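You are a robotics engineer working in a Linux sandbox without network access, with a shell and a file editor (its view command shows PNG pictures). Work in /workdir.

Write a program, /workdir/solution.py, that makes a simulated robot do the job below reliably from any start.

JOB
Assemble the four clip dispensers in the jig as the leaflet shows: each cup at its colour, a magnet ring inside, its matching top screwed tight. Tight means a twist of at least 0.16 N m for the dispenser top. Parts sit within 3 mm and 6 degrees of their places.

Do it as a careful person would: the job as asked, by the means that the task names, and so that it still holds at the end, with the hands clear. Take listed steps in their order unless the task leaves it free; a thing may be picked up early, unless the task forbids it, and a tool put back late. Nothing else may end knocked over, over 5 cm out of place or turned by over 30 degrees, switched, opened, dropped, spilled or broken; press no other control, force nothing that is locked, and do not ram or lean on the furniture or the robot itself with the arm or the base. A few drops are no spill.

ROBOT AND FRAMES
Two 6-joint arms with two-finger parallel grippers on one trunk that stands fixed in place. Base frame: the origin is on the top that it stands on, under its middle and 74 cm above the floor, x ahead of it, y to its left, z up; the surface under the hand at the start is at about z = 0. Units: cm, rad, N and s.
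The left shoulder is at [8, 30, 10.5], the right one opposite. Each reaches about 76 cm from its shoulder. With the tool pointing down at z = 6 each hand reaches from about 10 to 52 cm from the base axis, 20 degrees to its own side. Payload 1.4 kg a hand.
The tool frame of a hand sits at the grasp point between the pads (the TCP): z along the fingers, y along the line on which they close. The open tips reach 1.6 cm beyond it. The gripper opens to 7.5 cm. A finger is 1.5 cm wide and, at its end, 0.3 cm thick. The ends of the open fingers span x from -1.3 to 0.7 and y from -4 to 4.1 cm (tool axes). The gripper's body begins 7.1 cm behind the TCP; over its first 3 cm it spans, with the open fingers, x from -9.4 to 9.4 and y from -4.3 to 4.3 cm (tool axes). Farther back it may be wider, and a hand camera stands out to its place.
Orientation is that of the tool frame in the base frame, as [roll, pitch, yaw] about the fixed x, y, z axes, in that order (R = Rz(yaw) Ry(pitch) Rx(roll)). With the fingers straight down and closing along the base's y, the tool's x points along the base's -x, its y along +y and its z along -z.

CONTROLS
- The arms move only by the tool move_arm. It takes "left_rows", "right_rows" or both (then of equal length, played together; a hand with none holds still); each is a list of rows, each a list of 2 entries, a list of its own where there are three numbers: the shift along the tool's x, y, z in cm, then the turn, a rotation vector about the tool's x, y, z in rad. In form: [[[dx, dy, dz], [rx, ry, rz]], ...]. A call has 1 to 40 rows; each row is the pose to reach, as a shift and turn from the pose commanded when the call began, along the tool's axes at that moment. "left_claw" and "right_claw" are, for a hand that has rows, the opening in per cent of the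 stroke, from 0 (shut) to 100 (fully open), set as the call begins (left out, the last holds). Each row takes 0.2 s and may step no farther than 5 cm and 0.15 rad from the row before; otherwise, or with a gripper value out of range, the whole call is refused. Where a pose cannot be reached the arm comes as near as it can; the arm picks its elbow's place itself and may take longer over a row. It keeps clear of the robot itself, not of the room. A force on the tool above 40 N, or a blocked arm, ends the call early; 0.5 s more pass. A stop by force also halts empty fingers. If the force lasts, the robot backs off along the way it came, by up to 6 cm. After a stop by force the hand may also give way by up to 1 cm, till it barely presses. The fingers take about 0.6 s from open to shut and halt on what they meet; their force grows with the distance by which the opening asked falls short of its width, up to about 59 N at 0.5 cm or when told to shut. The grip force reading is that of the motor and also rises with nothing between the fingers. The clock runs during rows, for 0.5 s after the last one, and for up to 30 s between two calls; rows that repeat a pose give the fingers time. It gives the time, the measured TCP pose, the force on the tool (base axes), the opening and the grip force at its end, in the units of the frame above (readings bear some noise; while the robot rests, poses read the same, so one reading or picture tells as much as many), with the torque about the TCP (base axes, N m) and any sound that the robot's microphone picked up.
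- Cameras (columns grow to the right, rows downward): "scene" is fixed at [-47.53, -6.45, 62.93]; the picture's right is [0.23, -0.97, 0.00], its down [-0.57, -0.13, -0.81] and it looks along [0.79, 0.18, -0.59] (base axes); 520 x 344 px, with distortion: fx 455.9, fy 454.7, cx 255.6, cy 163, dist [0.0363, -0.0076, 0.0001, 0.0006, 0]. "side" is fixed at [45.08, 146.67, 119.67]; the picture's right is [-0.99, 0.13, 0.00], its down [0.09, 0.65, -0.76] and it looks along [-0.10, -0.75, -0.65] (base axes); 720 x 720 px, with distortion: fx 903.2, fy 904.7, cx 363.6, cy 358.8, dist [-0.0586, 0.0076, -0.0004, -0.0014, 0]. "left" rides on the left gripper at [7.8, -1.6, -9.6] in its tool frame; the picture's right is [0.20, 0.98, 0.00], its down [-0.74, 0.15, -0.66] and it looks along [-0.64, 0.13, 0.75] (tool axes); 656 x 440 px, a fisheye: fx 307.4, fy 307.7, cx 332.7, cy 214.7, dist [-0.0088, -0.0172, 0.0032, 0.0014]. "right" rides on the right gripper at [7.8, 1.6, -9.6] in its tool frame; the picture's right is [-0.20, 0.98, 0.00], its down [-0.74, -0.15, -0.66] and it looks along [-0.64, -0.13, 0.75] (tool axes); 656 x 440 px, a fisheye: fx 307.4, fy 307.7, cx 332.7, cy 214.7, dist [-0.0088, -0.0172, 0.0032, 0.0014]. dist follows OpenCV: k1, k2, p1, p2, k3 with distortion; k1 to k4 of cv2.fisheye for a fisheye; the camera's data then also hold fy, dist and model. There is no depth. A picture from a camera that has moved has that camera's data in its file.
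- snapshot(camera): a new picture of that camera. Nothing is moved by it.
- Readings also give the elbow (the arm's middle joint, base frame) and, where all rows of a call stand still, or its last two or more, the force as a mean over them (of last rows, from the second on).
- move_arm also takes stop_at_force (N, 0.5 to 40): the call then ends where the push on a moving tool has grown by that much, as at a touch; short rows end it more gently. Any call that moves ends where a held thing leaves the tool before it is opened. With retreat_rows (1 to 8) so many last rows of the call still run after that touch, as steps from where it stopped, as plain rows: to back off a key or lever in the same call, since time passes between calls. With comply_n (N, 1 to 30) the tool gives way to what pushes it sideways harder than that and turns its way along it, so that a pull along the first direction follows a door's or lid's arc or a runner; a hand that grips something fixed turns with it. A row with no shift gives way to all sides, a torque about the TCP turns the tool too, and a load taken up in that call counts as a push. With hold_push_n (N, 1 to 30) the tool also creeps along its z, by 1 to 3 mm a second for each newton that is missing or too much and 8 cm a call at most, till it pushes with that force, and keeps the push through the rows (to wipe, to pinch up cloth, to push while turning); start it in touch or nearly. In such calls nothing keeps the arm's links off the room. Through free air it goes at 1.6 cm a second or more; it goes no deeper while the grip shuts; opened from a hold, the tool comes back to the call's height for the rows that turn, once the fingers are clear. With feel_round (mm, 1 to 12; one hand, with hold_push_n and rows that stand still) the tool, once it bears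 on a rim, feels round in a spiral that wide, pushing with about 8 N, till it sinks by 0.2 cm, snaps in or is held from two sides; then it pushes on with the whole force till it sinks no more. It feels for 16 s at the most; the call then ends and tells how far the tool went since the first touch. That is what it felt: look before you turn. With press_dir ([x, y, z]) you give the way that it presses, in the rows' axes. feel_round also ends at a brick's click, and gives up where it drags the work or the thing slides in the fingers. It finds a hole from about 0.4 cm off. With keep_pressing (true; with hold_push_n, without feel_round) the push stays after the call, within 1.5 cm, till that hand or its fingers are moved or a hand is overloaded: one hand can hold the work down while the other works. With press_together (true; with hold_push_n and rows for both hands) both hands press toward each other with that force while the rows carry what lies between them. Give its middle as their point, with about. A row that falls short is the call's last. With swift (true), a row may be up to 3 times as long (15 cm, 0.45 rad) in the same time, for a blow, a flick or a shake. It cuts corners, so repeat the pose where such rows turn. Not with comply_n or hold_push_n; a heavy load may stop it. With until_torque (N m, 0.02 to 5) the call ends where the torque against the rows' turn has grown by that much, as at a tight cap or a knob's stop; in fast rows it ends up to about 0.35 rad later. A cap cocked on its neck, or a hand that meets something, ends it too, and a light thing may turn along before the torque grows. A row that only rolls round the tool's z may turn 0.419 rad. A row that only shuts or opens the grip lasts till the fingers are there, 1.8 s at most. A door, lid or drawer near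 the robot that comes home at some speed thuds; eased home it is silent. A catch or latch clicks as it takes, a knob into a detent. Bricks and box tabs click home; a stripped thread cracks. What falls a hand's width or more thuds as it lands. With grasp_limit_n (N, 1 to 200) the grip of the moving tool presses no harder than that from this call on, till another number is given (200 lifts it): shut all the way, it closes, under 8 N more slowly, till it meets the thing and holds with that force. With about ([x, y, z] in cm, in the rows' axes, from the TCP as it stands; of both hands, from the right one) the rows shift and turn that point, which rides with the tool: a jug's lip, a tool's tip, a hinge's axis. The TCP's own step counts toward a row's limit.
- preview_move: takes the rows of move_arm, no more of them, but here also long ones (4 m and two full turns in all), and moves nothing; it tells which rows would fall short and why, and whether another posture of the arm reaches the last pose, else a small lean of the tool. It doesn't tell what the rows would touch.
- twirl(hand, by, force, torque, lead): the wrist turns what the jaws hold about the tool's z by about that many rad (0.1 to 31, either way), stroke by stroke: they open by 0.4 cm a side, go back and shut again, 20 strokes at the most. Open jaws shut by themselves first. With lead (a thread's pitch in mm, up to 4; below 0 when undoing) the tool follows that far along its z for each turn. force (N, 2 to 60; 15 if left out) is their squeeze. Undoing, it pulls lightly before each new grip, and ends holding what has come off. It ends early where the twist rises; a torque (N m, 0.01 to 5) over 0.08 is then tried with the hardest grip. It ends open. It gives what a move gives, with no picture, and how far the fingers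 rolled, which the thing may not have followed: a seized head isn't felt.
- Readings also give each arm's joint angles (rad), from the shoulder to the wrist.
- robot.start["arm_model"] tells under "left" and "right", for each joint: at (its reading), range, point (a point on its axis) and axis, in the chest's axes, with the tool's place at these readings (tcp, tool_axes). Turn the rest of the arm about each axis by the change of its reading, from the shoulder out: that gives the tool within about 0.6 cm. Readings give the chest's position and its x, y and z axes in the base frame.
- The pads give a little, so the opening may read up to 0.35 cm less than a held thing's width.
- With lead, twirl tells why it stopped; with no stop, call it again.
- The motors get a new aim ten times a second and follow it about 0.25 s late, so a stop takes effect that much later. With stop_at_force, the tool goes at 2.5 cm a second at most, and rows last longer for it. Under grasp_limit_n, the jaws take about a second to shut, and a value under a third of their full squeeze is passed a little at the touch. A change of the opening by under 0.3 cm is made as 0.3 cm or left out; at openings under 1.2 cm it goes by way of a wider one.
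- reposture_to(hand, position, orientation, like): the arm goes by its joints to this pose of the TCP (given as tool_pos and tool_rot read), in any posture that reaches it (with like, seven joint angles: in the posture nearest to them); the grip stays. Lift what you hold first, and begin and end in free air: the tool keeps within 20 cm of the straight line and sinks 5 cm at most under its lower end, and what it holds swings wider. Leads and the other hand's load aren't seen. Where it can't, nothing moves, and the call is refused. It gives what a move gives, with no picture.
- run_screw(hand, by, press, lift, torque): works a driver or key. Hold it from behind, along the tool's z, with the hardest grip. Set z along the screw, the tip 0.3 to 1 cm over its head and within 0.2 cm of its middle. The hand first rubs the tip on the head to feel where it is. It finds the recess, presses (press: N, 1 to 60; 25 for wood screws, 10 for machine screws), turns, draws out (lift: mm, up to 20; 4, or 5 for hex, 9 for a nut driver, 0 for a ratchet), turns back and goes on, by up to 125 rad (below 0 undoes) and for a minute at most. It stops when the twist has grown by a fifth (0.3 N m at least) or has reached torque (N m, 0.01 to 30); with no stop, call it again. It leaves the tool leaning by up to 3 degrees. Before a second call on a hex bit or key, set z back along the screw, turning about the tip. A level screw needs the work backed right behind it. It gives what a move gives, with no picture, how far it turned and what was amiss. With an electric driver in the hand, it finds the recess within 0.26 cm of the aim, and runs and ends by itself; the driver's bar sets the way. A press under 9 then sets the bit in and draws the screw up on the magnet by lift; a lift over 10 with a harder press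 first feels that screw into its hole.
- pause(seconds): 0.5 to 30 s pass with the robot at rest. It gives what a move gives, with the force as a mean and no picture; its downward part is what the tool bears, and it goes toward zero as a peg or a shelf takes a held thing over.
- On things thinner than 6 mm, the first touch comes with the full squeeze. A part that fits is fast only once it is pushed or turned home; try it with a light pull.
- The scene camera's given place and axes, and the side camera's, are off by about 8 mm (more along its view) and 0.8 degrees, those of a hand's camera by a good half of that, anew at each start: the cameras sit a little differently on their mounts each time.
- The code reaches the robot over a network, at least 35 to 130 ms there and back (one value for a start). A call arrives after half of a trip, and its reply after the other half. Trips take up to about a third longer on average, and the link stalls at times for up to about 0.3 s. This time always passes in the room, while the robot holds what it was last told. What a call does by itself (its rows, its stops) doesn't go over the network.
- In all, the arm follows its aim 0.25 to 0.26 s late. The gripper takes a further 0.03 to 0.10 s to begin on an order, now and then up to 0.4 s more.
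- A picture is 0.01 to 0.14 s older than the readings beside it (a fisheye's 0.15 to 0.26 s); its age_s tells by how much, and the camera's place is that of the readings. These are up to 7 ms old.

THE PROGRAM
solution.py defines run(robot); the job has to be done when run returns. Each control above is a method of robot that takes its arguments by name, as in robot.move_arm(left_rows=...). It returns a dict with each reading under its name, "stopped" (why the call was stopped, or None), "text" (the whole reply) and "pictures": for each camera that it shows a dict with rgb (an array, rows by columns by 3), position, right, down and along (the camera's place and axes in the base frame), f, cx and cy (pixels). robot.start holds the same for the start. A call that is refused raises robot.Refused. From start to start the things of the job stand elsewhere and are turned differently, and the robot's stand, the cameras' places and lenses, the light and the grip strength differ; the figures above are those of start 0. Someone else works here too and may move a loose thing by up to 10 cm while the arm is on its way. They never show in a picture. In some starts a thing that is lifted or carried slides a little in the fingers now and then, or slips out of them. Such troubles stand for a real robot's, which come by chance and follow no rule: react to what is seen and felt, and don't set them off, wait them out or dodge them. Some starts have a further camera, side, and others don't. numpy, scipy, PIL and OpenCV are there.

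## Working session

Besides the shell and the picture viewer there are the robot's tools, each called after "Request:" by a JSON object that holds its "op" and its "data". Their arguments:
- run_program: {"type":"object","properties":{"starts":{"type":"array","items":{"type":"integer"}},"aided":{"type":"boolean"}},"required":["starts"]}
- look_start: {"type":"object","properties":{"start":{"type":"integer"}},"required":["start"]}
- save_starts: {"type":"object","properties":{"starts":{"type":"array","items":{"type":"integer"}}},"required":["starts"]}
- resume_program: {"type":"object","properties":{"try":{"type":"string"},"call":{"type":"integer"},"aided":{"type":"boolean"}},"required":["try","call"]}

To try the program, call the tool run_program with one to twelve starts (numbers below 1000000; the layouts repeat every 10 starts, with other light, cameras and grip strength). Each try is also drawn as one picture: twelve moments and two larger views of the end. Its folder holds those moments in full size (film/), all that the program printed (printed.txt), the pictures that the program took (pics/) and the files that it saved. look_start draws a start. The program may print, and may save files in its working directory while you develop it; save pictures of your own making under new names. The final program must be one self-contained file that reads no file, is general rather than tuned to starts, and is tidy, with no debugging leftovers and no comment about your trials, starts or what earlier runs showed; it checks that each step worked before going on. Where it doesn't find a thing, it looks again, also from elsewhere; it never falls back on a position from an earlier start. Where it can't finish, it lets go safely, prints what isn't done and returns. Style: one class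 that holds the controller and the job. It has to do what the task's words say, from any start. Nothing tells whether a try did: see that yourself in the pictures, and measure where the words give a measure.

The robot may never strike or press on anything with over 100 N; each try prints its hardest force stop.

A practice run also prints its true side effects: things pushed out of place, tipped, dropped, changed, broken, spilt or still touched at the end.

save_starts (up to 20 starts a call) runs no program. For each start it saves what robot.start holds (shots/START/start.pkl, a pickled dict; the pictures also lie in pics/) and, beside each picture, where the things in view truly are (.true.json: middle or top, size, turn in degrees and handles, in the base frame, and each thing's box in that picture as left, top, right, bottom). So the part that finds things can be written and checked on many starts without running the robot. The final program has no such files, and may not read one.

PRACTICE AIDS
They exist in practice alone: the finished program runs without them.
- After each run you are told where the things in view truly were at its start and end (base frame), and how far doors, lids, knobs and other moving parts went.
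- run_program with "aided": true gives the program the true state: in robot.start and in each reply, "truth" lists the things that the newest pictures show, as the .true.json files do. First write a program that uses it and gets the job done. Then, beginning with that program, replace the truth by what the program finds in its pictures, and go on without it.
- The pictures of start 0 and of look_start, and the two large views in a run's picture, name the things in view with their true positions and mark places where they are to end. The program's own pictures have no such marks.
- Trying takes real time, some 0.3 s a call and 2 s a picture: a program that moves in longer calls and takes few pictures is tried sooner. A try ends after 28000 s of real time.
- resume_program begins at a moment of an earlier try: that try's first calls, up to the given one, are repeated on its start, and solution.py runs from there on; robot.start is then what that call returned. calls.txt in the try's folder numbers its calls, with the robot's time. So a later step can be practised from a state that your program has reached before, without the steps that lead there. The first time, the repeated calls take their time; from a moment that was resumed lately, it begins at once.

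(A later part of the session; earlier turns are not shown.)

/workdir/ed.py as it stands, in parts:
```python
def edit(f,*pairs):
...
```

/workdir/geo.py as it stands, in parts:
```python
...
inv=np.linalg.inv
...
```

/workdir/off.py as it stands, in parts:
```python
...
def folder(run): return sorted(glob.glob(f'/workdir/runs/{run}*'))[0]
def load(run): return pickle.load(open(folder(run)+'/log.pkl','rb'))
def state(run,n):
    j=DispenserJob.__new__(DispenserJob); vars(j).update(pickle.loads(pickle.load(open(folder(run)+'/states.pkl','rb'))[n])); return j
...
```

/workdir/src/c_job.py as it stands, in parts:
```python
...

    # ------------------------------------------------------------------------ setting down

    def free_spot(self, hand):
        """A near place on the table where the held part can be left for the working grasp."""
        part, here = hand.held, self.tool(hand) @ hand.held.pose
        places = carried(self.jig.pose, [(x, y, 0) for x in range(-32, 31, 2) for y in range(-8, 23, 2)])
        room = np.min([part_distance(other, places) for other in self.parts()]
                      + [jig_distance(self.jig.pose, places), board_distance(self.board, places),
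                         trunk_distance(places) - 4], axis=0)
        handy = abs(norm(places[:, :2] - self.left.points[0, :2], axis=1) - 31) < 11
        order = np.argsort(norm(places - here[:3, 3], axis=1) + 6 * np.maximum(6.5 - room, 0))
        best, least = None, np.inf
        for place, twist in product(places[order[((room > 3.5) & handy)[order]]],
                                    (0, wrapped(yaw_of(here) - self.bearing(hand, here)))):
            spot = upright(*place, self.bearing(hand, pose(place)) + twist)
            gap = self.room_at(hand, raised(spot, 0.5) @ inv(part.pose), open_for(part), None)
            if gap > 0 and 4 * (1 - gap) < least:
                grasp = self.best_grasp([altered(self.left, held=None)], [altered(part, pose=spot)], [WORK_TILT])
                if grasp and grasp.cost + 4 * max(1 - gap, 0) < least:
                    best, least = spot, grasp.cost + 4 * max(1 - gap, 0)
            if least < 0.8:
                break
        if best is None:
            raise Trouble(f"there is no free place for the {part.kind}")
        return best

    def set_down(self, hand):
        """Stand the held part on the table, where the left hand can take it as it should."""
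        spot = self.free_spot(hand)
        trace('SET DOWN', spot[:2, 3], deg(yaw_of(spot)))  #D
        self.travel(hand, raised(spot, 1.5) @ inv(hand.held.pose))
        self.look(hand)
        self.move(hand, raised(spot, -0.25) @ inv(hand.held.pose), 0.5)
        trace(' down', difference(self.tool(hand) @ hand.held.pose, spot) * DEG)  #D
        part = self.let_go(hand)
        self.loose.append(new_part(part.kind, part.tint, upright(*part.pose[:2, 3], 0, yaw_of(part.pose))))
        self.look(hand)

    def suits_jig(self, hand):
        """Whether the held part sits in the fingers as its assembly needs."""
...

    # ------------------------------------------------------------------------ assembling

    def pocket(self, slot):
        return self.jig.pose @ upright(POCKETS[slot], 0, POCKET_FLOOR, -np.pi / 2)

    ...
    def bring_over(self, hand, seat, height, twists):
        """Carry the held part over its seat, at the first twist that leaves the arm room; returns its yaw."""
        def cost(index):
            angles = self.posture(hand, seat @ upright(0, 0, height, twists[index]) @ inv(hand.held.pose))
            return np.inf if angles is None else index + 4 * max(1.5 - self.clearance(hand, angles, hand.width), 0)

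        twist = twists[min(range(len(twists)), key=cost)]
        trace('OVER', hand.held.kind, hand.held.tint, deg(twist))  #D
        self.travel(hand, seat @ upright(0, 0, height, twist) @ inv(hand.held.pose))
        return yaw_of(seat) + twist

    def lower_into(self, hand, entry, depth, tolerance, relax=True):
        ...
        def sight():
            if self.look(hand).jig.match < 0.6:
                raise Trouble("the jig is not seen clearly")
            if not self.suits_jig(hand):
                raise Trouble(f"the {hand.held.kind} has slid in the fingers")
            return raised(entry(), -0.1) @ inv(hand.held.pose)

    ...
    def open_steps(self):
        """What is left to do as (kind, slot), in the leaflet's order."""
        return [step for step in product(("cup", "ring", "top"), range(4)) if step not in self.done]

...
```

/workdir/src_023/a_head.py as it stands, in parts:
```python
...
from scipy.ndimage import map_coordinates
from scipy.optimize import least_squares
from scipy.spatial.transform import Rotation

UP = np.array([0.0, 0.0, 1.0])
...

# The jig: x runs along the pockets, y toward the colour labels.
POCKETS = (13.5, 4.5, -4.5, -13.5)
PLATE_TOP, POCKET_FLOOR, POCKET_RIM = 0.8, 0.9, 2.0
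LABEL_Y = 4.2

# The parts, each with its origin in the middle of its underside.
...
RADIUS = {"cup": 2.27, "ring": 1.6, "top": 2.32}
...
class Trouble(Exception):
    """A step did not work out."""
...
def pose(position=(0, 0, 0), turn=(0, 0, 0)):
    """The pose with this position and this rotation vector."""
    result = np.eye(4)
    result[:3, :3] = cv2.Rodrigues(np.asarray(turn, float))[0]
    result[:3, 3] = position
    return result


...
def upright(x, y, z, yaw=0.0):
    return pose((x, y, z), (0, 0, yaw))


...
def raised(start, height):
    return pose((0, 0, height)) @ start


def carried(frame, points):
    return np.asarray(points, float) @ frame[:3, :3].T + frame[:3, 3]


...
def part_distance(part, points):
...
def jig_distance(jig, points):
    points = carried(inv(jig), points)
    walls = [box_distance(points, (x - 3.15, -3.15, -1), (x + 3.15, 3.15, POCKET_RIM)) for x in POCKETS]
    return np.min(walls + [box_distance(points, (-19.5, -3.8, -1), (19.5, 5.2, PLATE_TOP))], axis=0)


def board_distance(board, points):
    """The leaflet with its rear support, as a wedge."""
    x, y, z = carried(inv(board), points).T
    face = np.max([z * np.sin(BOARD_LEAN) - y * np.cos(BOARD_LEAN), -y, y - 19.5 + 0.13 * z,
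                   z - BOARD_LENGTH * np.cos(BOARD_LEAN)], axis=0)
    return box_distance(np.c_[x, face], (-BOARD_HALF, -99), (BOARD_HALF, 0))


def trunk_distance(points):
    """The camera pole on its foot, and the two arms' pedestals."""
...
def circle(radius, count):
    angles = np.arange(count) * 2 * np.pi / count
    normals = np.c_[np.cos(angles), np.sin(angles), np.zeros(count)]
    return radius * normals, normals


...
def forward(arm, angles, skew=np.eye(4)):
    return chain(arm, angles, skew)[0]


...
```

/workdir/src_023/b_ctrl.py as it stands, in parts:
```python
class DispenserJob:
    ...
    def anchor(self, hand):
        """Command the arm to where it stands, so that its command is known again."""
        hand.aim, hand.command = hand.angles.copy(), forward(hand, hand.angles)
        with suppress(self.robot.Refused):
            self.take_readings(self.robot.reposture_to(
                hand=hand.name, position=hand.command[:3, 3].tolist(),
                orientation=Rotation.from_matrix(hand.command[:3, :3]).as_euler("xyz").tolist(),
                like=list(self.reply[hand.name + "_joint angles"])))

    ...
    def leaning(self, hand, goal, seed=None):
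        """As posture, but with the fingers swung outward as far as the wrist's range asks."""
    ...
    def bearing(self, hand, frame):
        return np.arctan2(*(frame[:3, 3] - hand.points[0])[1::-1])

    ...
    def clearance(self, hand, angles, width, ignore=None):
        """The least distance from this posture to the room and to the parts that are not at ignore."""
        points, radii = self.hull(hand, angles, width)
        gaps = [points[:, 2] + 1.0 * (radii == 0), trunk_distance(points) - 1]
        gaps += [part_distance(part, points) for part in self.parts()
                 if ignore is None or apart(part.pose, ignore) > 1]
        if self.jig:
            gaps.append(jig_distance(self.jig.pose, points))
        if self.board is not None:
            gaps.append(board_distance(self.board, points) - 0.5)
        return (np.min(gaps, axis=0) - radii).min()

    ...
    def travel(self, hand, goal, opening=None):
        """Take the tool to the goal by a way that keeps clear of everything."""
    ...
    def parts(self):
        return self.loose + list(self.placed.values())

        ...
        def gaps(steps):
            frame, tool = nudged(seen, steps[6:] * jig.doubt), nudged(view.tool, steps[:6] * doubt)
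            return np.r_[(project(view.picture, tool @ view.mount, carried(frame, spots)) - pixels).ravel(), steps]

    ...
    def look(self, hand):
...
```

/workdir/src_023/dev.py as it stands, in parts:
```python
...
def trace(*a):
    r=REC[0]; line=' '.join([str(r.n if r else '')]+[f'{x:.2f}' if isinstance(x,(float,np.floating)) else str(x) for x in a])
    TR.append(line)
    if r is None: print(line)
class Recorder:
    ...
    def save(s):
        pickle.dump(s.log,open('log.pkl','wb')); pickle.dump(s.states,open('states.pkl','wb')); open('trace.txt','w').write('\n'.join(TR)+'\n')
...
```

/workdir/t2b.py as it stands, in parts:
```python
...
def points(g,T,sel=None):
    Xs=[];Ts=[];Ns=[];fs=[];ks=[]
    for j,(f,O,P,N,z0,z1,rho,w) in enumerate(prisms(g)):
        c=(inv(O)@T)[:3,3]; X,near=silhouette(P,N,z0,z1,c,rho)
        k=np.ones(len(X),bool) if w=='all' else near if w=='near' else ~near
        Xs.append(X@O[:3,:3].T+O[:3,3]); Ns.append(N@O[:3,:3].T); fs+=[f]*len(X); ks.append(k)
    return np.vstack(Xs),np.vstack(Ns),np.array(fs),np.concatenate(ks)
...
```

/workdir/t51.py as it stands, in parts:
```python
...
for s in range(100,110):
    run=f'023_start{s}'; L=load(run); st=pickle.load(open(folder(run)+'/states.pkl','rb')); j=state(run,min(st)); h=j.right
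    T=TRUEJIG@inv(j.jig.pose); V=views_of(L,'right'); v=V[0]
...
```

```bash
cd /workdir && sed -n 325,362p src/a_head.py; cat src/dev.py src/drop.py src/full.py; cat off.py | head -120; cat strays.py; cat t30.py
```

```text
def new_part(kind, tint, frame):
    return Record(kind=kind, tint=tint, pose=frame, outline=part_outline(kind, tint),
                  doubt=LYING[kind], seen=True, trust=1.0)


def open_for(part):
    return 2 * RADIUS[part.kind] + 1.8


def jig_outline(order):
    prisms = []
    for x, colour in zip(POCKETS, order):
        prisms += [prism(rectangle(x - 2.2, x + 2.2, LABEL_Y - 0.7, LABEL_Y + 0.7, 12, 4), 0.87, 0.87, colour),
                   prism(segment((x - 2.8, -3.13), (x + 2.8, -3.13), 10), 1.95, 1.95, "wood")]
    edges = [segment((19.2, 5.16), (-19.2, 5.16), 60), segment((19.49, -3.4), (19.49, 4.9), 16),
             segment((-19.49, 4.9), (-19.49, -3.4), 16)]
    edges += [segment((x - 0.6, -3.78), (x + 0.6, -3.78), 4) for x in (-18.4, -9, 0, 9, 18.4)]
    return joined(prisms + [prism(edge, 0.0, PLATE_TOP, "wood") for edge in edges])


# ---------------------------------------------------------------------------- pictures

def project(picture, camera, points):
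    """Pixels of points in a fisheye picture taken from this camera pose."""
    local = (np.asarray(points, float) - camera[:3, 3]) @ camera[:3, :3]
    off_axis = np.hypot(local[..., 0], local[..., 1]) + 1e-9
    angle = np.minimum(np.arctan2(off_axis, local[..., 2]), 1.4)
    scale = angle * np.polyval(np.r_[picture["dist"][::-1], 1], angle ** 2) / off_axis
    return np.stack([picture["cx"] + picture["f"] * scale * local[..., 0],
                     picture["cy"] + picture["fy"] * scale * local[..., 1]], axis=-1)


def sight_lines(picture, camera, pixels):
    flat = (np.asarray(pixels, float) - (picture["cx"], picture["cy"])) / (picture["f"], picture["fy"])
    radius = norm(flat, axis=-1, keepdims=True) + 1e-9
    angle = radius
    for _ in range(8):
        angle = radius / np.polyval(np.r_[picture["dist"][::-1], 1], angle ** 2)

import pickle, time, traceback
from scipy.spatial.distance import cdist
np.set_printoptions(suppress=True, linewidth=250, precision=2)
deg=np.degrees; DEG=np.array([1,1,1,57.3,57.3,57.3]); REC=[None]; TR=[]
def trace(*a):
    r=REC[0]; line=' '.join([str(r.n if r else '')]+[f'{x:.2f}' if isinstance(x,(float,np.floating)) else str(x) for x in a])
    TR.append(line)
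    if r is None: print(line)
class Recorder:
    def __init__(s, robot):
        s._r=robot; s.start=robot.start; s.Refused=robot.Refused; s.log=[('start',{},dict(robot.start))]; s.n=0; s.truth=robot.start.get('truth'); REC[0]=s; s.states={}; TR.clear()
    def __getattr__(s, name):
        def call(**kw):
            t0=time.time(); r=getattr(s._r,name)(**kw); s.n+=1; d=dict(r); d['real']=time.time()-t0
            if name=='preview_move': trace('  preview',r['text'][:60])
            if d.get('pictures'): d['pictures']={k:{**p,'rgb':cv2.imencode('.jpg',p['rgb'],[cv2.IMWRITE_JPEG_QUALITY,95,cv2.IMWRITE_JPEG_SAMPLING_FACTOR,cv2.IMWRITE_JPEG_SAMPLING_FACTOR_444])[1]} for k,p in d['pictures'].items()}
            s.log.append((name,kw,d))
            if name=='snapshot': s.truth=r.get('truth')
            return r
        return call
    def mark(s,job):
        s.states[s.n]=pickle.dumps({k:v for k,v in vars(job).items() if k!='robot'}); trace('MARK')
    def save(s):
        pickle.dump(s.log,open('log.pkl','wb')); pickle.dump(s.states,open('states.pkl','wb')); open('trace.txt','w').write('\n'.join(TR)+'\n')
def restored(rec,run,n):
    j=DispenserJob.__new__(DispenserJob); vars(j).update(pickle.loads(pickle.load(open(f'/workdir/runs/{run}/states.pkl','rb'))[n])); j.robot=rec; rec.n=n
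    rec.log[0]=('start',{'n0':n},pickle.load(open(f'/workdir/runs/{run}/log.pkl','rb'))[0][2]); rec.start=rec.log[0][2]
    return fresh(j)
def fresh(j):
    if hasattr(j.jig.outline,'faces'): return j
    j.jig.outline=jig_outline(j.order)
    for p in j.loose+[h.held for h in (j.left,j.right) if h.held]: p.outline=part_outline(p.kind,p.tint); p.trust=0.8
    for (k,s),p in j.placed.items(): p.trust=0.8; p.outline={'cup':band_outline(p.tint) if ('ring',s) in j.placed else neck_outline(p.tint),'ring':eye_outline(30),'top':part_outline('top',p.tint)}[k]
    for h in (j.left,j.right): h.trusted=h.skew
    j.tried=[]
    return j
def tr(rec,*names):
    if rec.truth: trace('   TRUTH',[(t['name'].split()[-1],t['centre'],t.get('yaw'),t.get('tilt')) for t in rec.truth if 'centre' in t and any(n in t['name'] for n in names) and t['centre'][2]>3.2])
def vs_truth(j,frame,kind):
    r=REC[0]
    if r is None or not r.truth: return ''
    T=upright(36.77,9.89,0,np.radians(45))@inv(j.jig.pose); c=carried(T@frame,(0,0,{'cup':2.9,'ring':.5,'top':1.0}[kind]))
    t=min((t for t in r.truth if kind in t['name']),key=lambda t:norm(c-t['centre']),default=None)
    return '' if t is None else f"true-est {np.array(t['centre'])-c} tilt {t['tilt']}"
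def mark(j):
    r=REC[0]
    if r is not None and hasattr(r,'mark'):
        r.mark(j); trace('t',j.reply['t'])
        if r.truth: trace('   TRUTH',' '.join(f"{t['name'].split()[-1][0]}{t['centre']}/{t.get('tilt')}".replace(' ','') for t in r.truth if 'centre' in t and any(n in t['name'] for n in ('dispenser cup','magnet ring','dispenser top')) and (t['centre'][2]>3.2 or t.get('tilt',0)>3)))
class Dropper(DispenserJob):
    armed=False; LAST=14; SCREW=False
    def bring_over(self, hand, seat, height, twists):
        key=len(self.done)
        self.armed = key not in self.dropped
        self.dropped.add(key); self.target=seat
        try: return super().bring_over(hand, seat, height, twists)
        finally: self.armed=False
    def follow(self, hand, path, relax=True, **options):
        if not (self.armed and hand.held): return super().follow(hand, path, relax, **options)
        pl=np.array([(forward(hand,a,hand.skew)@hand.held.pose)[:3,3] for a in path])
        if norm(pl[-1,:2]-self.target[:2,3])>1.5: return super().follow(hand, path, relax, **options)
        self.armed=False
        s=np.r_[0,np.cumsum(norm(np.diff(pl,axis=0),axis=1))]
        at=self.rng.uniform(max(0,s[-1]-self.LAST) if self.late else 2,s[-1]); k=int(np.searchsorted(s,at))
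        self.play(hand,self.aims_along(hand,path[:max(k,1)]))
        p=self.tool(hand)@hand.held.pose
        trace('DROP',hand.held.kind,hand.held.tint,p[:3,3],'jig',(inv(self.jig.pose)@p)[:3,3],'left',s[-1]-at,'of',s[-1])
        self.grip(hand,hand.width+0.7); self.grip(hand,0)
        self.robot.snapshot(camera='scene')
        raise Trouble('test drop')
    def screw(self, hand, slot, seat):
        if self.SCREW: return super().screw(hand, slot, seat)
        self.play(hand,[hand.angles]*2); self.grip(hand,6.4); self.move(hand,backed(self.tool(hand),4)); self.done.add(('top',slot))
    def search(self, kind, tints):
        try: return super().search(kind, tints)
        except Trouble: self.patience=min(self.patience,1); raise
    def work(self):
        self.patience=12
        while self.open_steps():
            mark(self); count=len(self.done); self.attempt(self.advance)
            self.patience=12 if len(self.done)>count else self.patience-1
            if self.patience<=0:
                kind,slot=self.open_steps()[0]; trace('LOST',kind,slot); self.patience=12
                for h in (self.left,self.right):
                    if h.held: self.attempt(lambda: self.set_down(h))
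                self.done|={(k,slot) for k in ('cup','ring','top')[('cup','ring','top').index(kind):]}
def run(robot):
    rec=Recorder(robot); t0=time.time(); j=Dropper(rec); j.dropped=set()
    seed=int(robot.start['pictures']['left']['rgb'][::7,::7].sum()); j.rng=np.random.default_rng(seed); j.late=seed%2
    try:
        j.run()
    except Exception:
        trace(traceback.format_exc()[-700:]); print(traceback.format_exc()[-300:])
    finally:
        trace('real',time.time()-t0,'cpu',time.process_time(),'sim',j.reply['t']); rec.save()
def run(robot):
    rec=Recorder(robot); t0=time.time(); j=DispenserJob(rec)
    try:
        j.run()
    except Exception:
        trace(traceback.format_exc()[-700:]); print(traceback.format_exc()[-300:])
    finally:
        trace('real',time.time()-t0,'cpu',time.process_time(),'sim',j.reply['t']); rec.save()
import pickle, sys, time, glob, numpy as np, cv2
exec(''.join(open('/workdir/src/'+f).read() for f in ('a_head.py','b_ctrl.py','c_job.py','dev.py')))
from geo import save
class Fake:
    def __init__(s,start): s.start=start
def rgb_of(p): return p['rgb'] if p['rgb'].ndim==3 else cv2.imdecode(p['rgb'],1)
def views_of(log,name,n0=0):
    V=[]; last=log[0][2]
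    for i,(n,kw,r) in enumerate(log):
        if n=='snapshot':
            if kw['camera']==name: V.append(Record(picture={**r['pictures'][name],'rgb':rgb_of(r['pictures'][name])},angles=np.array(last[name+'_joint angles'])[JOINTS],width=last[name+'_gripper_width'],n=i+n0,truth=r.get('truth')))
        elif 't' in r and name+'_joint angles' in r: last=r
    return V
def folder(run): return sorted(glob.glob(f'/workdir/runs/{run}*'))[0]
def load(run): return pickle.load(open(folder(run)+'/log.pkl','rb'))
def state(run,n):
    j=DispenserJob.__new__(DispenserJob); vars(j).update(pickle.loads(pickle.load(open(folder(run)+'/states.pkl','rb'))[n])); return j
TRUEJIG=upright(36.77,9.89,0,np.radians(45))
def draw_fit(v,camera,body,box,sc=5,gam=0.7):
    x0,y0,x1,y1=box; im=v.picture['rgb'][y0:y1,x0:x1].astype(float); im=np.clip((im/255.)**gam*255,0,255)
    im[v.hidden[y0:y1,x0:x1]>0]*=0.7; im=cv2.resize(im.astype(np.uint8),None,fx=sc,fy=sc,interpolation=cv2.INTER_CUBIC)
    o=body.outline; toward=(inv(body.pose)@camera)[:3,3]-o.points; a_,b_=(toward*o.sides).sum(1),(toward*o.faces).sum(1); sil=(a_*b_<0)&(abs(a_*b_)>=o.depth*(toward[:,:2]**2).sum(1))
    e=find_edges(v,camera,body.pose,o,2.5)
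    for a in project(v.picture,camera,carried(body.pose,o.points[sil])): cv2.circle(im,tuple(((a-(x0,y0)+.5)*sc).astype(int)),2,(0,255,255),-1)
    for b in e.pixels: cv2.circle(im,tuple(((b-(x0,y0)+.5)*sc).astype(int)),2,(255,0,255),-1)
    return im
class Replay:
    def __init__(s,run,n):
        s.log=load(run); s.n0=s.log[0][1].get('n0',0); s.n=n; s.start=s.log[0][2]; s.truth=None; REC[0]=s; TR.clear(); s.Refused=ValueError
    def __getattr__(s,name):
        def call(**kw):
            s.n+=1
            if s.n-s.n0>=len(s.log): raise EOFError('end')
            nm,_,r=s.log[s.n-s.n0]
            if nm!=name: raise EOFError(f'diverged at {s.n}: {name} vs {nm}')
            if nm=='snapshot': r={**r,'pictures':{k:{**p,'rgb':rgb_of(p)} for k,p in r['pictures'].items()}}; s.truth=r.get('truth')
            return r
        return call
def replay(run,n):
    j=fresh(state(run,n)); j.robot=Replay(run,n); return j
# collect left-camera views (with job state) that show a part in an odd pose
from off import *
NAME={'cup':'dispenser cup','ring':'magnet ring','top':'dispenser top'}
HALF={'cup':2.9,'ring':.5,'top':1.0}
def cases(run):
    out=[]
    for d in sorted(glob.glob(f'/workdir/runs/{run}_*')):
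        r=d.split('/')[-1]; L=load(r); S=sorted(pickle.load(open(d+'/states.pkl','rb'))); seen={}
        for v in views_of(L,'left'):
            if not v.truth or v.n<S[0] or v.width<7: continue
            for t in v.truth:
                for k in NAME:
                    if NAME[k] in t['name']:
                        c=np.array(t['centre']); q=(inv(TRUEJIG)@np.r_[c,1])[:3]
                        inpocket=abs(q[1])<.3 and min(abs(q[0]-x) for x in POCKETS)<.3 and t['tilt']<4
                        if (t['tilt']>4 or c[2]>HALF[k]+.3) and not inpocket and not (k=='ring' and t['tilt']>175):
                            seen.setdefault((k,round(c[0]),round(c[1])),[]).append((r,v.n,max(s for s in S if s<=v.n),k,t))
        out+=list(seen.values())
    return out
if __name__=='__main__':
    C=cases('024'); pickle.dump(C,open('v/cases.pkl','wb'))
    ims=[]
    for c in C:
        r,n,s,k,t=c[0]; L=load(r); V={v.n:v for v in views_of(L,'left')}; best=None
        for r,n,s,k,t in c:
            j=state(r,s); h=j.left; cam=forward(h,V[n].angles,h.trusted)@h.mount; P=carried(j.jig.pose@inv(TRUEJIG),t['centre']); px=project(V[n].picture,cam,P)
            sc=norm(P-cam[:3,3])+norm(px-(330,150))/12
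            if 55<px[0]<600 and 55<px[1]<270 and (best is None or sc<best[0]): best=(sc,n,px)
        if best:
            x,y=best[2].astype(int); im=cv2.resize(V[best[1]].picture['rgb'][y-55:y+55,x-55:x+55],None,fx=1.6,fy=1.6,interpolation=cv2.INTER_CUBIC)
            cv2.putText(im,f"{r[-3:]}/{best[1]} {k} t{t['tilt']}",(2,12),0,.42,(255,255,255),1); ims.append(im)
    print(len(C),len(ims))
    while len(ims)%7: ims.append(ims[0]*0)
    save('v/a.png',np.vstack([np.hstack(ims[i:i+7]) for i in range(0,len(ims),7)]))
from off import *
import json
def world(s):
    st=pickle.load(open(f'shots/{s}/start.pkl','rb')); j=DispenserJob(Fake(st)); j.jig=Record(pose=TRUEJIG)
    T={}
    for f in glob.glob(f'shots/{s}/pics/*.true.json'):
        for t in json.load(open(f))['things']: T[(t['name'],tuple(t['centre']))]=t
    for t in T.values():
        k={'dispenser cup':'cup','magnet ring':'ring','dispenser top':'top'}.get(t['name'])
        if k: j.loose.append(new_part(k,'red',upright(*t['centre'][:2],0,np.radians(t['yaw']))))
        if t['name']=='leaflet' and t['centre'][1]<20: j.board=upright(*t['centre'][:2],0,np.radians(t['yaw']))@pose((0,-9.65,0))
    return j
if __name__=='__main__':
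  for s in range(10):
    j=world(s); r0=j.tool(j.right)[:3,3]; c0=j.clearance(j.right,j.right.angles,7.5)
    j.right.angles=j.leaning(j.right,tool_pose((18,-40,16),-0.6)); j.loose=[]
    for n in range(4): j.placed['cup',n]=new_part('cup','red',j.pocket(n))
    out=[]
    for tilt in (0,0.12):
      for n in range(4):
        top=new_part('top','red',raised(j.pocket(n),5.3)); b=j.bearing(j.left,top.pose); ex=[];cl=[]
        for tw in np.radians(np.arange(-108,109,12)):
            g=j.grasp_pose(top,b+tw,tilt); a,e=j.solve(j.left,g,None); ex.append(deg(e))
            a=j.leaning(j.left,g); cl.append(j.clearance(j.left,a,6.4,j.placed['cup',n]) if a is not None else -9)
        out.append(f'{max(ex):.0f}/{min(cl):.1f}@{-108+12*int(np.argmin(cl))}')
    print(s,out,'right',r0,round(c0,1))
```

```bash
cd /workdir && cat > p1.py <<'EOF'
from ed import edit
edit('a_head.py',
"from scipy.optimize import least_squares\n", "from scipy.optimize import least_squares\nfrom scipy.sparse.csgraph import dijkstra\n",
"LABEL_Y = 4.2\n", "LABEL_Y, WALL_Y = 4.2, -38.4\n",
"# The jig: x runs along the pockets, y toward the colour labels.", "# The jig: x runs along the pockets, y away from the bench's rear wall, toward the colour labels.",
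)
edit('b_ctrl.py',
"""        hand.aim, hand.command = hand.angles.copy(), forward(hand, hand.angles)
""", """        hand.aim = np.clip(hand.angles, hand.limits[:, 0] + 0.02, hand.limits[:, 1] - 0.02)
        hand.command = forward(hand, hand.aim)
""",
"""            gaps.append(jig_distance(self.jig.pose, points))
""", """            gaps += [jig_distance(self.jig.pose, points), carried(inv(self.jig.pose), points)[:, 1] - WALL_Y]
""")
edit('c_job.py',
"""    # ------------------------------------------------------------------------ setting down

""", '''    # ------------------------------------------------------------------------ carrying

    def room_on_table(self, places):
        """How far these places on the table are from all that stands on it."""
        return np.min([part_distance(part, places) for part in self.parts()]
                      + [jig_distance(self.jig.pose, places), board_distance(self.board, places),
                         trunk_distance(places) - 4], axis=0)

    def detour(self, hand, goal):
        """Places to pass on the way to the goal so that the load is mostly over bare table."""
        places = np.mgrid[:70, -50:70, :1].reshape(3, -1).T
        x, y, _ = carried(inv(self.jig.pose), places).T
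        risk = np.clip((RADIUS[hand.held.kind] + 2.5 - self.room_on_table(places)) / 2, 0, 1)
        risk = np.maximum(risk, (y < 0) & (abs(x) < 22)).reshape(70, -1)

        def risk_at(spots):
            return map_coordinates(risk, [spots.real, spots.imag + 50], order=1, cval=1)

        # The arm swings about its shoulder, so legs are straight in the logarithm of the place.
        shoulder = hand.points[0] @ (1, 1j, 0)
        ends = np.array([frame[:2, 3] @ (1, 1j) for frame in (self.tool(hand) @ hand.held.pose, goal)])
        nodes = np.add.outer(np.log(np.arange(20, 45, 2.5)), 1j * hand.side * np.arange(-1.7, 1, 0.09)).ravel()
        nodes = np.r_[np.log(ends - shoulder), nodes[risk_at(shoulder + np.exp(nodes)) < 0.2]]
        legs = shoulder + np.exp(np.linspace(nodes[:, None], nodes, 24))
        costs = (abs(np.diff(legs, axis=0)) * (0.06 + risk_at((legs[1:] + legs[:-1]) / 2))).sum(axis=0)
        before = dijkstra(costs + 0.8, indices=0, return_predecessors=True)[1]
        way = [before[1]]
        while way[0] != 0:
            way.insert(0, before[way[0]])
        return [(spot.real, spot.imag) for spot in shoulder + np.exp(nodes[way[1:]])]

    def carry_toward(self, hand, goal):
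        """Bring the held part near the goal, low and over bare table, where a fall does no harm."""
        for x, y in self.detour(hand, goal):
            turn = self.bearing(hand, upright(x, y, 0)) - self.bearing(hand, goal)
            for height in (2.8, 4.8, 6.8, 8.8):
                tool = upright(x, y, height, turn) @ pose(-goal[:3, 3]) @ goal @ inv(hand.held.pose)
                angles = self.leaning(hand, tool)
                if angles is not None and self.clearance(hand, angles, hand.width) > 1.5:
                    trace(' via', x, y, height)  #D
                    self.travel(hand, tool)
                    self.look(hand)
                    break

''',
"""        room = np.min([part_distance(other, places) for other in self.parts()]
                      + [jig_distance(self.jig.pose, places), board_distance(self.board, places),
                         trunk_distance(places) - 4], axis=0)
        handy""", """        room = self.room_on_table(places)
        handy""",
"""        self.travel(hand, raised(spot, 1.5) @ inv(hand.held.pose))
""", """        self.carry_toward(hand, spot)
        self.travel(hand, raised(spot, 1.5) @ inv(hand.held.pose))
""",
"""        self.travel(hand, seat @ upright(0, 0, height, twist) @ inv(hand.held.pose))
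        return""", """        goal = seat @ upright(0, 0, height, twist)
        self.carry_toward(hand, goal)
        self.check_load(hand)
        self.travel(hand, goal @ inv(hand.held.pose))
        return""",
"""            if not self.suits_jig(hand):
                raise Trouble(f"the {hand.held.kind} has slid in the fingers")
""", """            self.check_load(hand)
""",
"""    # ------------------------------------------------------------------------ assembling
""", """    def check_load(self, hand):
        if not self.suits_jig(hand):
            raise Trouble(f"the {hand.held.kind} has slid in the fingers")

    # ------------------------------------------------------------------------ assembling
""")
EOF
PYTHONPATH=. python3 p1.py && cat > t60.py <<'EOF'
from off import *
import re
# draw detours for carries of run 023
def risk_len(j,kind,pts):
    pts=np.array(pts); P=np.c_[pts,np.zeros(len(pts))]; r=np.clip((RADIUS[kind]+1.5-j.room_on_table(P))/1.0,0,1); d=norm(np.diff(pts,axis=0),axis=1)
    return (d*r[1:]).sum(), d.sum()
def way(h,pts):
    s=h.points[0]@(1,1j,0); n=np.log(np.array([p[0]+1j*p[1] for p in pts])-s); z=s+np.exp(np.concatenate([np.linspace(a,b,30) for a,b in zip(n,n[1:])])); return np.c_[z.real,z.imag]
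ims=[]; tot=np.zeros(4); nv=[]; T=[]
for s in range(100,110):
    run=f'023_start{s}'; S=pickle.load(open(folder(run)+'/states.pkl','rb')); k=0
    for n in sorted(S):
        j=state(run,n); h=j.left
        if not (h.held and j.suits_jig(h)): continue
        slot=j.order.index(h.held.tint) if h.held.kind!='ring' else [sl for kk,sl in j.open_steps() if kk=='ring'][0]
        goal=j.pocket(slot); here=(j.tool(h)@h.held.pose)[:2,3]; t0=time.time(); v=j.detour(h,goal); T.append(time.time()-t0)
        a=way(h,[here,goal[:2,3]]); b=way(h,[here,*v,goal[:2,3]]); tot+=[*risk_len(j,h.held.kind,a),*risk_len(j,h.held.kind,b)]; nv.append(len(v)); k+=1
        if s in(100,103) and k in (1,2,3,4,5,7,9,11):
            im=np.full((300,250,3),255,np.uint8); px=lambda p:(int(150-p[1]*3),int(230-p[0]*3))
            for p in j.parts(): cv2.circle(im,px(p.pose[:2,3]),int(RADIUS[p.kind]*3),(0,0,0),-1 if p.kind=='cup' else 1)
            cv2.polylines(im,[np.array([px(p) for p in carried(j.jig.pose,[(-19.5,-3.8,0),(19.5,-3.8,0),(19.5,5.2,0),(-19.5,5.2,0)])])],True,(150,100,0))
            cv2.polylines(im,[np.array([px(p) for p in a])],False,(255,0,0)); cv2.polylines(im,[np.array([px(p) for p in b])],False,(0,160,0),2); ims.append(im[40:240,20:220])
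print(len(nv),tot/len(nv),np.bincount(nv),max(T))
save('v/a.png',np.vstack([np.hstack(ims[i:i+4]) for i in range(0,16,4)]))
EOF
python3 t60.py
```

```text
  suits -0.09 0.06 7.83
  suits -0.18 0.32 15.00
  suits 0.14 -0.14 14.95
  suits 0.12 0.34 15.08
  suits 0.21 0.46 33.31
  suits 0.17 0.16 8.17
  suits 0.12 -0.07 44.71
  suits -0.22 0.15 14.77
  suits 0.20 0.06 32.07
  suits -0.05 0.28 44.86
  suits -0.05 0.10 13.17
  suits 0.05 0.18 7.29
  suits -0.33 -0.06 22.60
  suits -0.07 0.18 14.92
  suits -0.69 0.12 31.56
  suits -0.03 0.51 0.87
  suits -0.00 0.27 7.40
  suits -0.00 0.14 15.07
  suits 0.12 0.07 37.24
  suits 0.00 0.11 8.00
  suits -0.28 0.14 30.78
  suits -0.04 -0.17 7.68
  suits -0.24 0.23 34.75
  suits 0.06 0.32 0.12
  suits 0.18 0.21 22.83
  suits -0.07 0.13 7.49
  suits -0.29 -0.21 22.48
121 [20.64 25.54 10.3  35.01] [27 48 32 13  1] 0.06476140022277832
```

View /workdir/v/a.png

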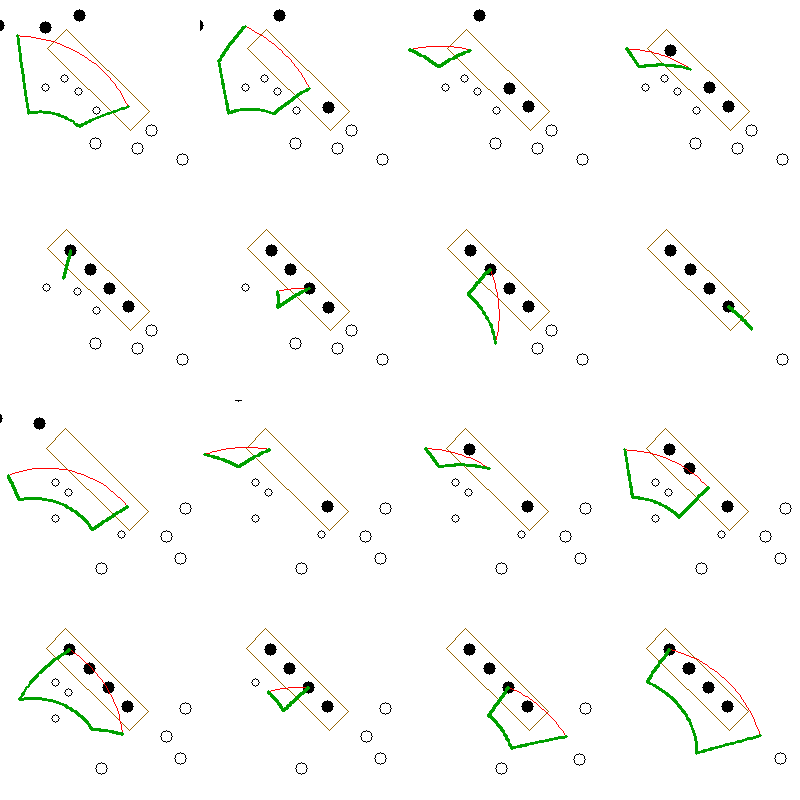

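```bash
cd /workdir && ./mk full && cp -r src src_025 && cat summ.py
```

```text
import sys,glob,re,collections
for f in sorted(glob.glob(f'/workdir/runs/{sys.argv[1]}_*/trace.txt')):
    L=open(f).read().split('\n'); T=[]
    for l in L:
        if ' TROUBLE ' in l:
            n,_,m=l.split(' ',2); m=m.replace('the ','')[:60]
            if T and T[-1][1]==m: T[-1][2]+=1
            else: T.append([n,m,1])
    end=[l for l in L if ' END ' in l or 'Error' in l]; real=[l for l in L if ' real ' in l]
    print(f.split('/')[-2],(end[-1][:90] if end else 'NO END'),re.sub(r'\.\d+','',real[-1]) if real else '','picks',sum(' PICK ' in l for l in L),'reloc',sum('relocate' in l for l in L))
    if T: print('    ','; '.join(f"{n} {m}"+(f' x{c}' if c>1 else '') for n,m,c in T[:9]))
```

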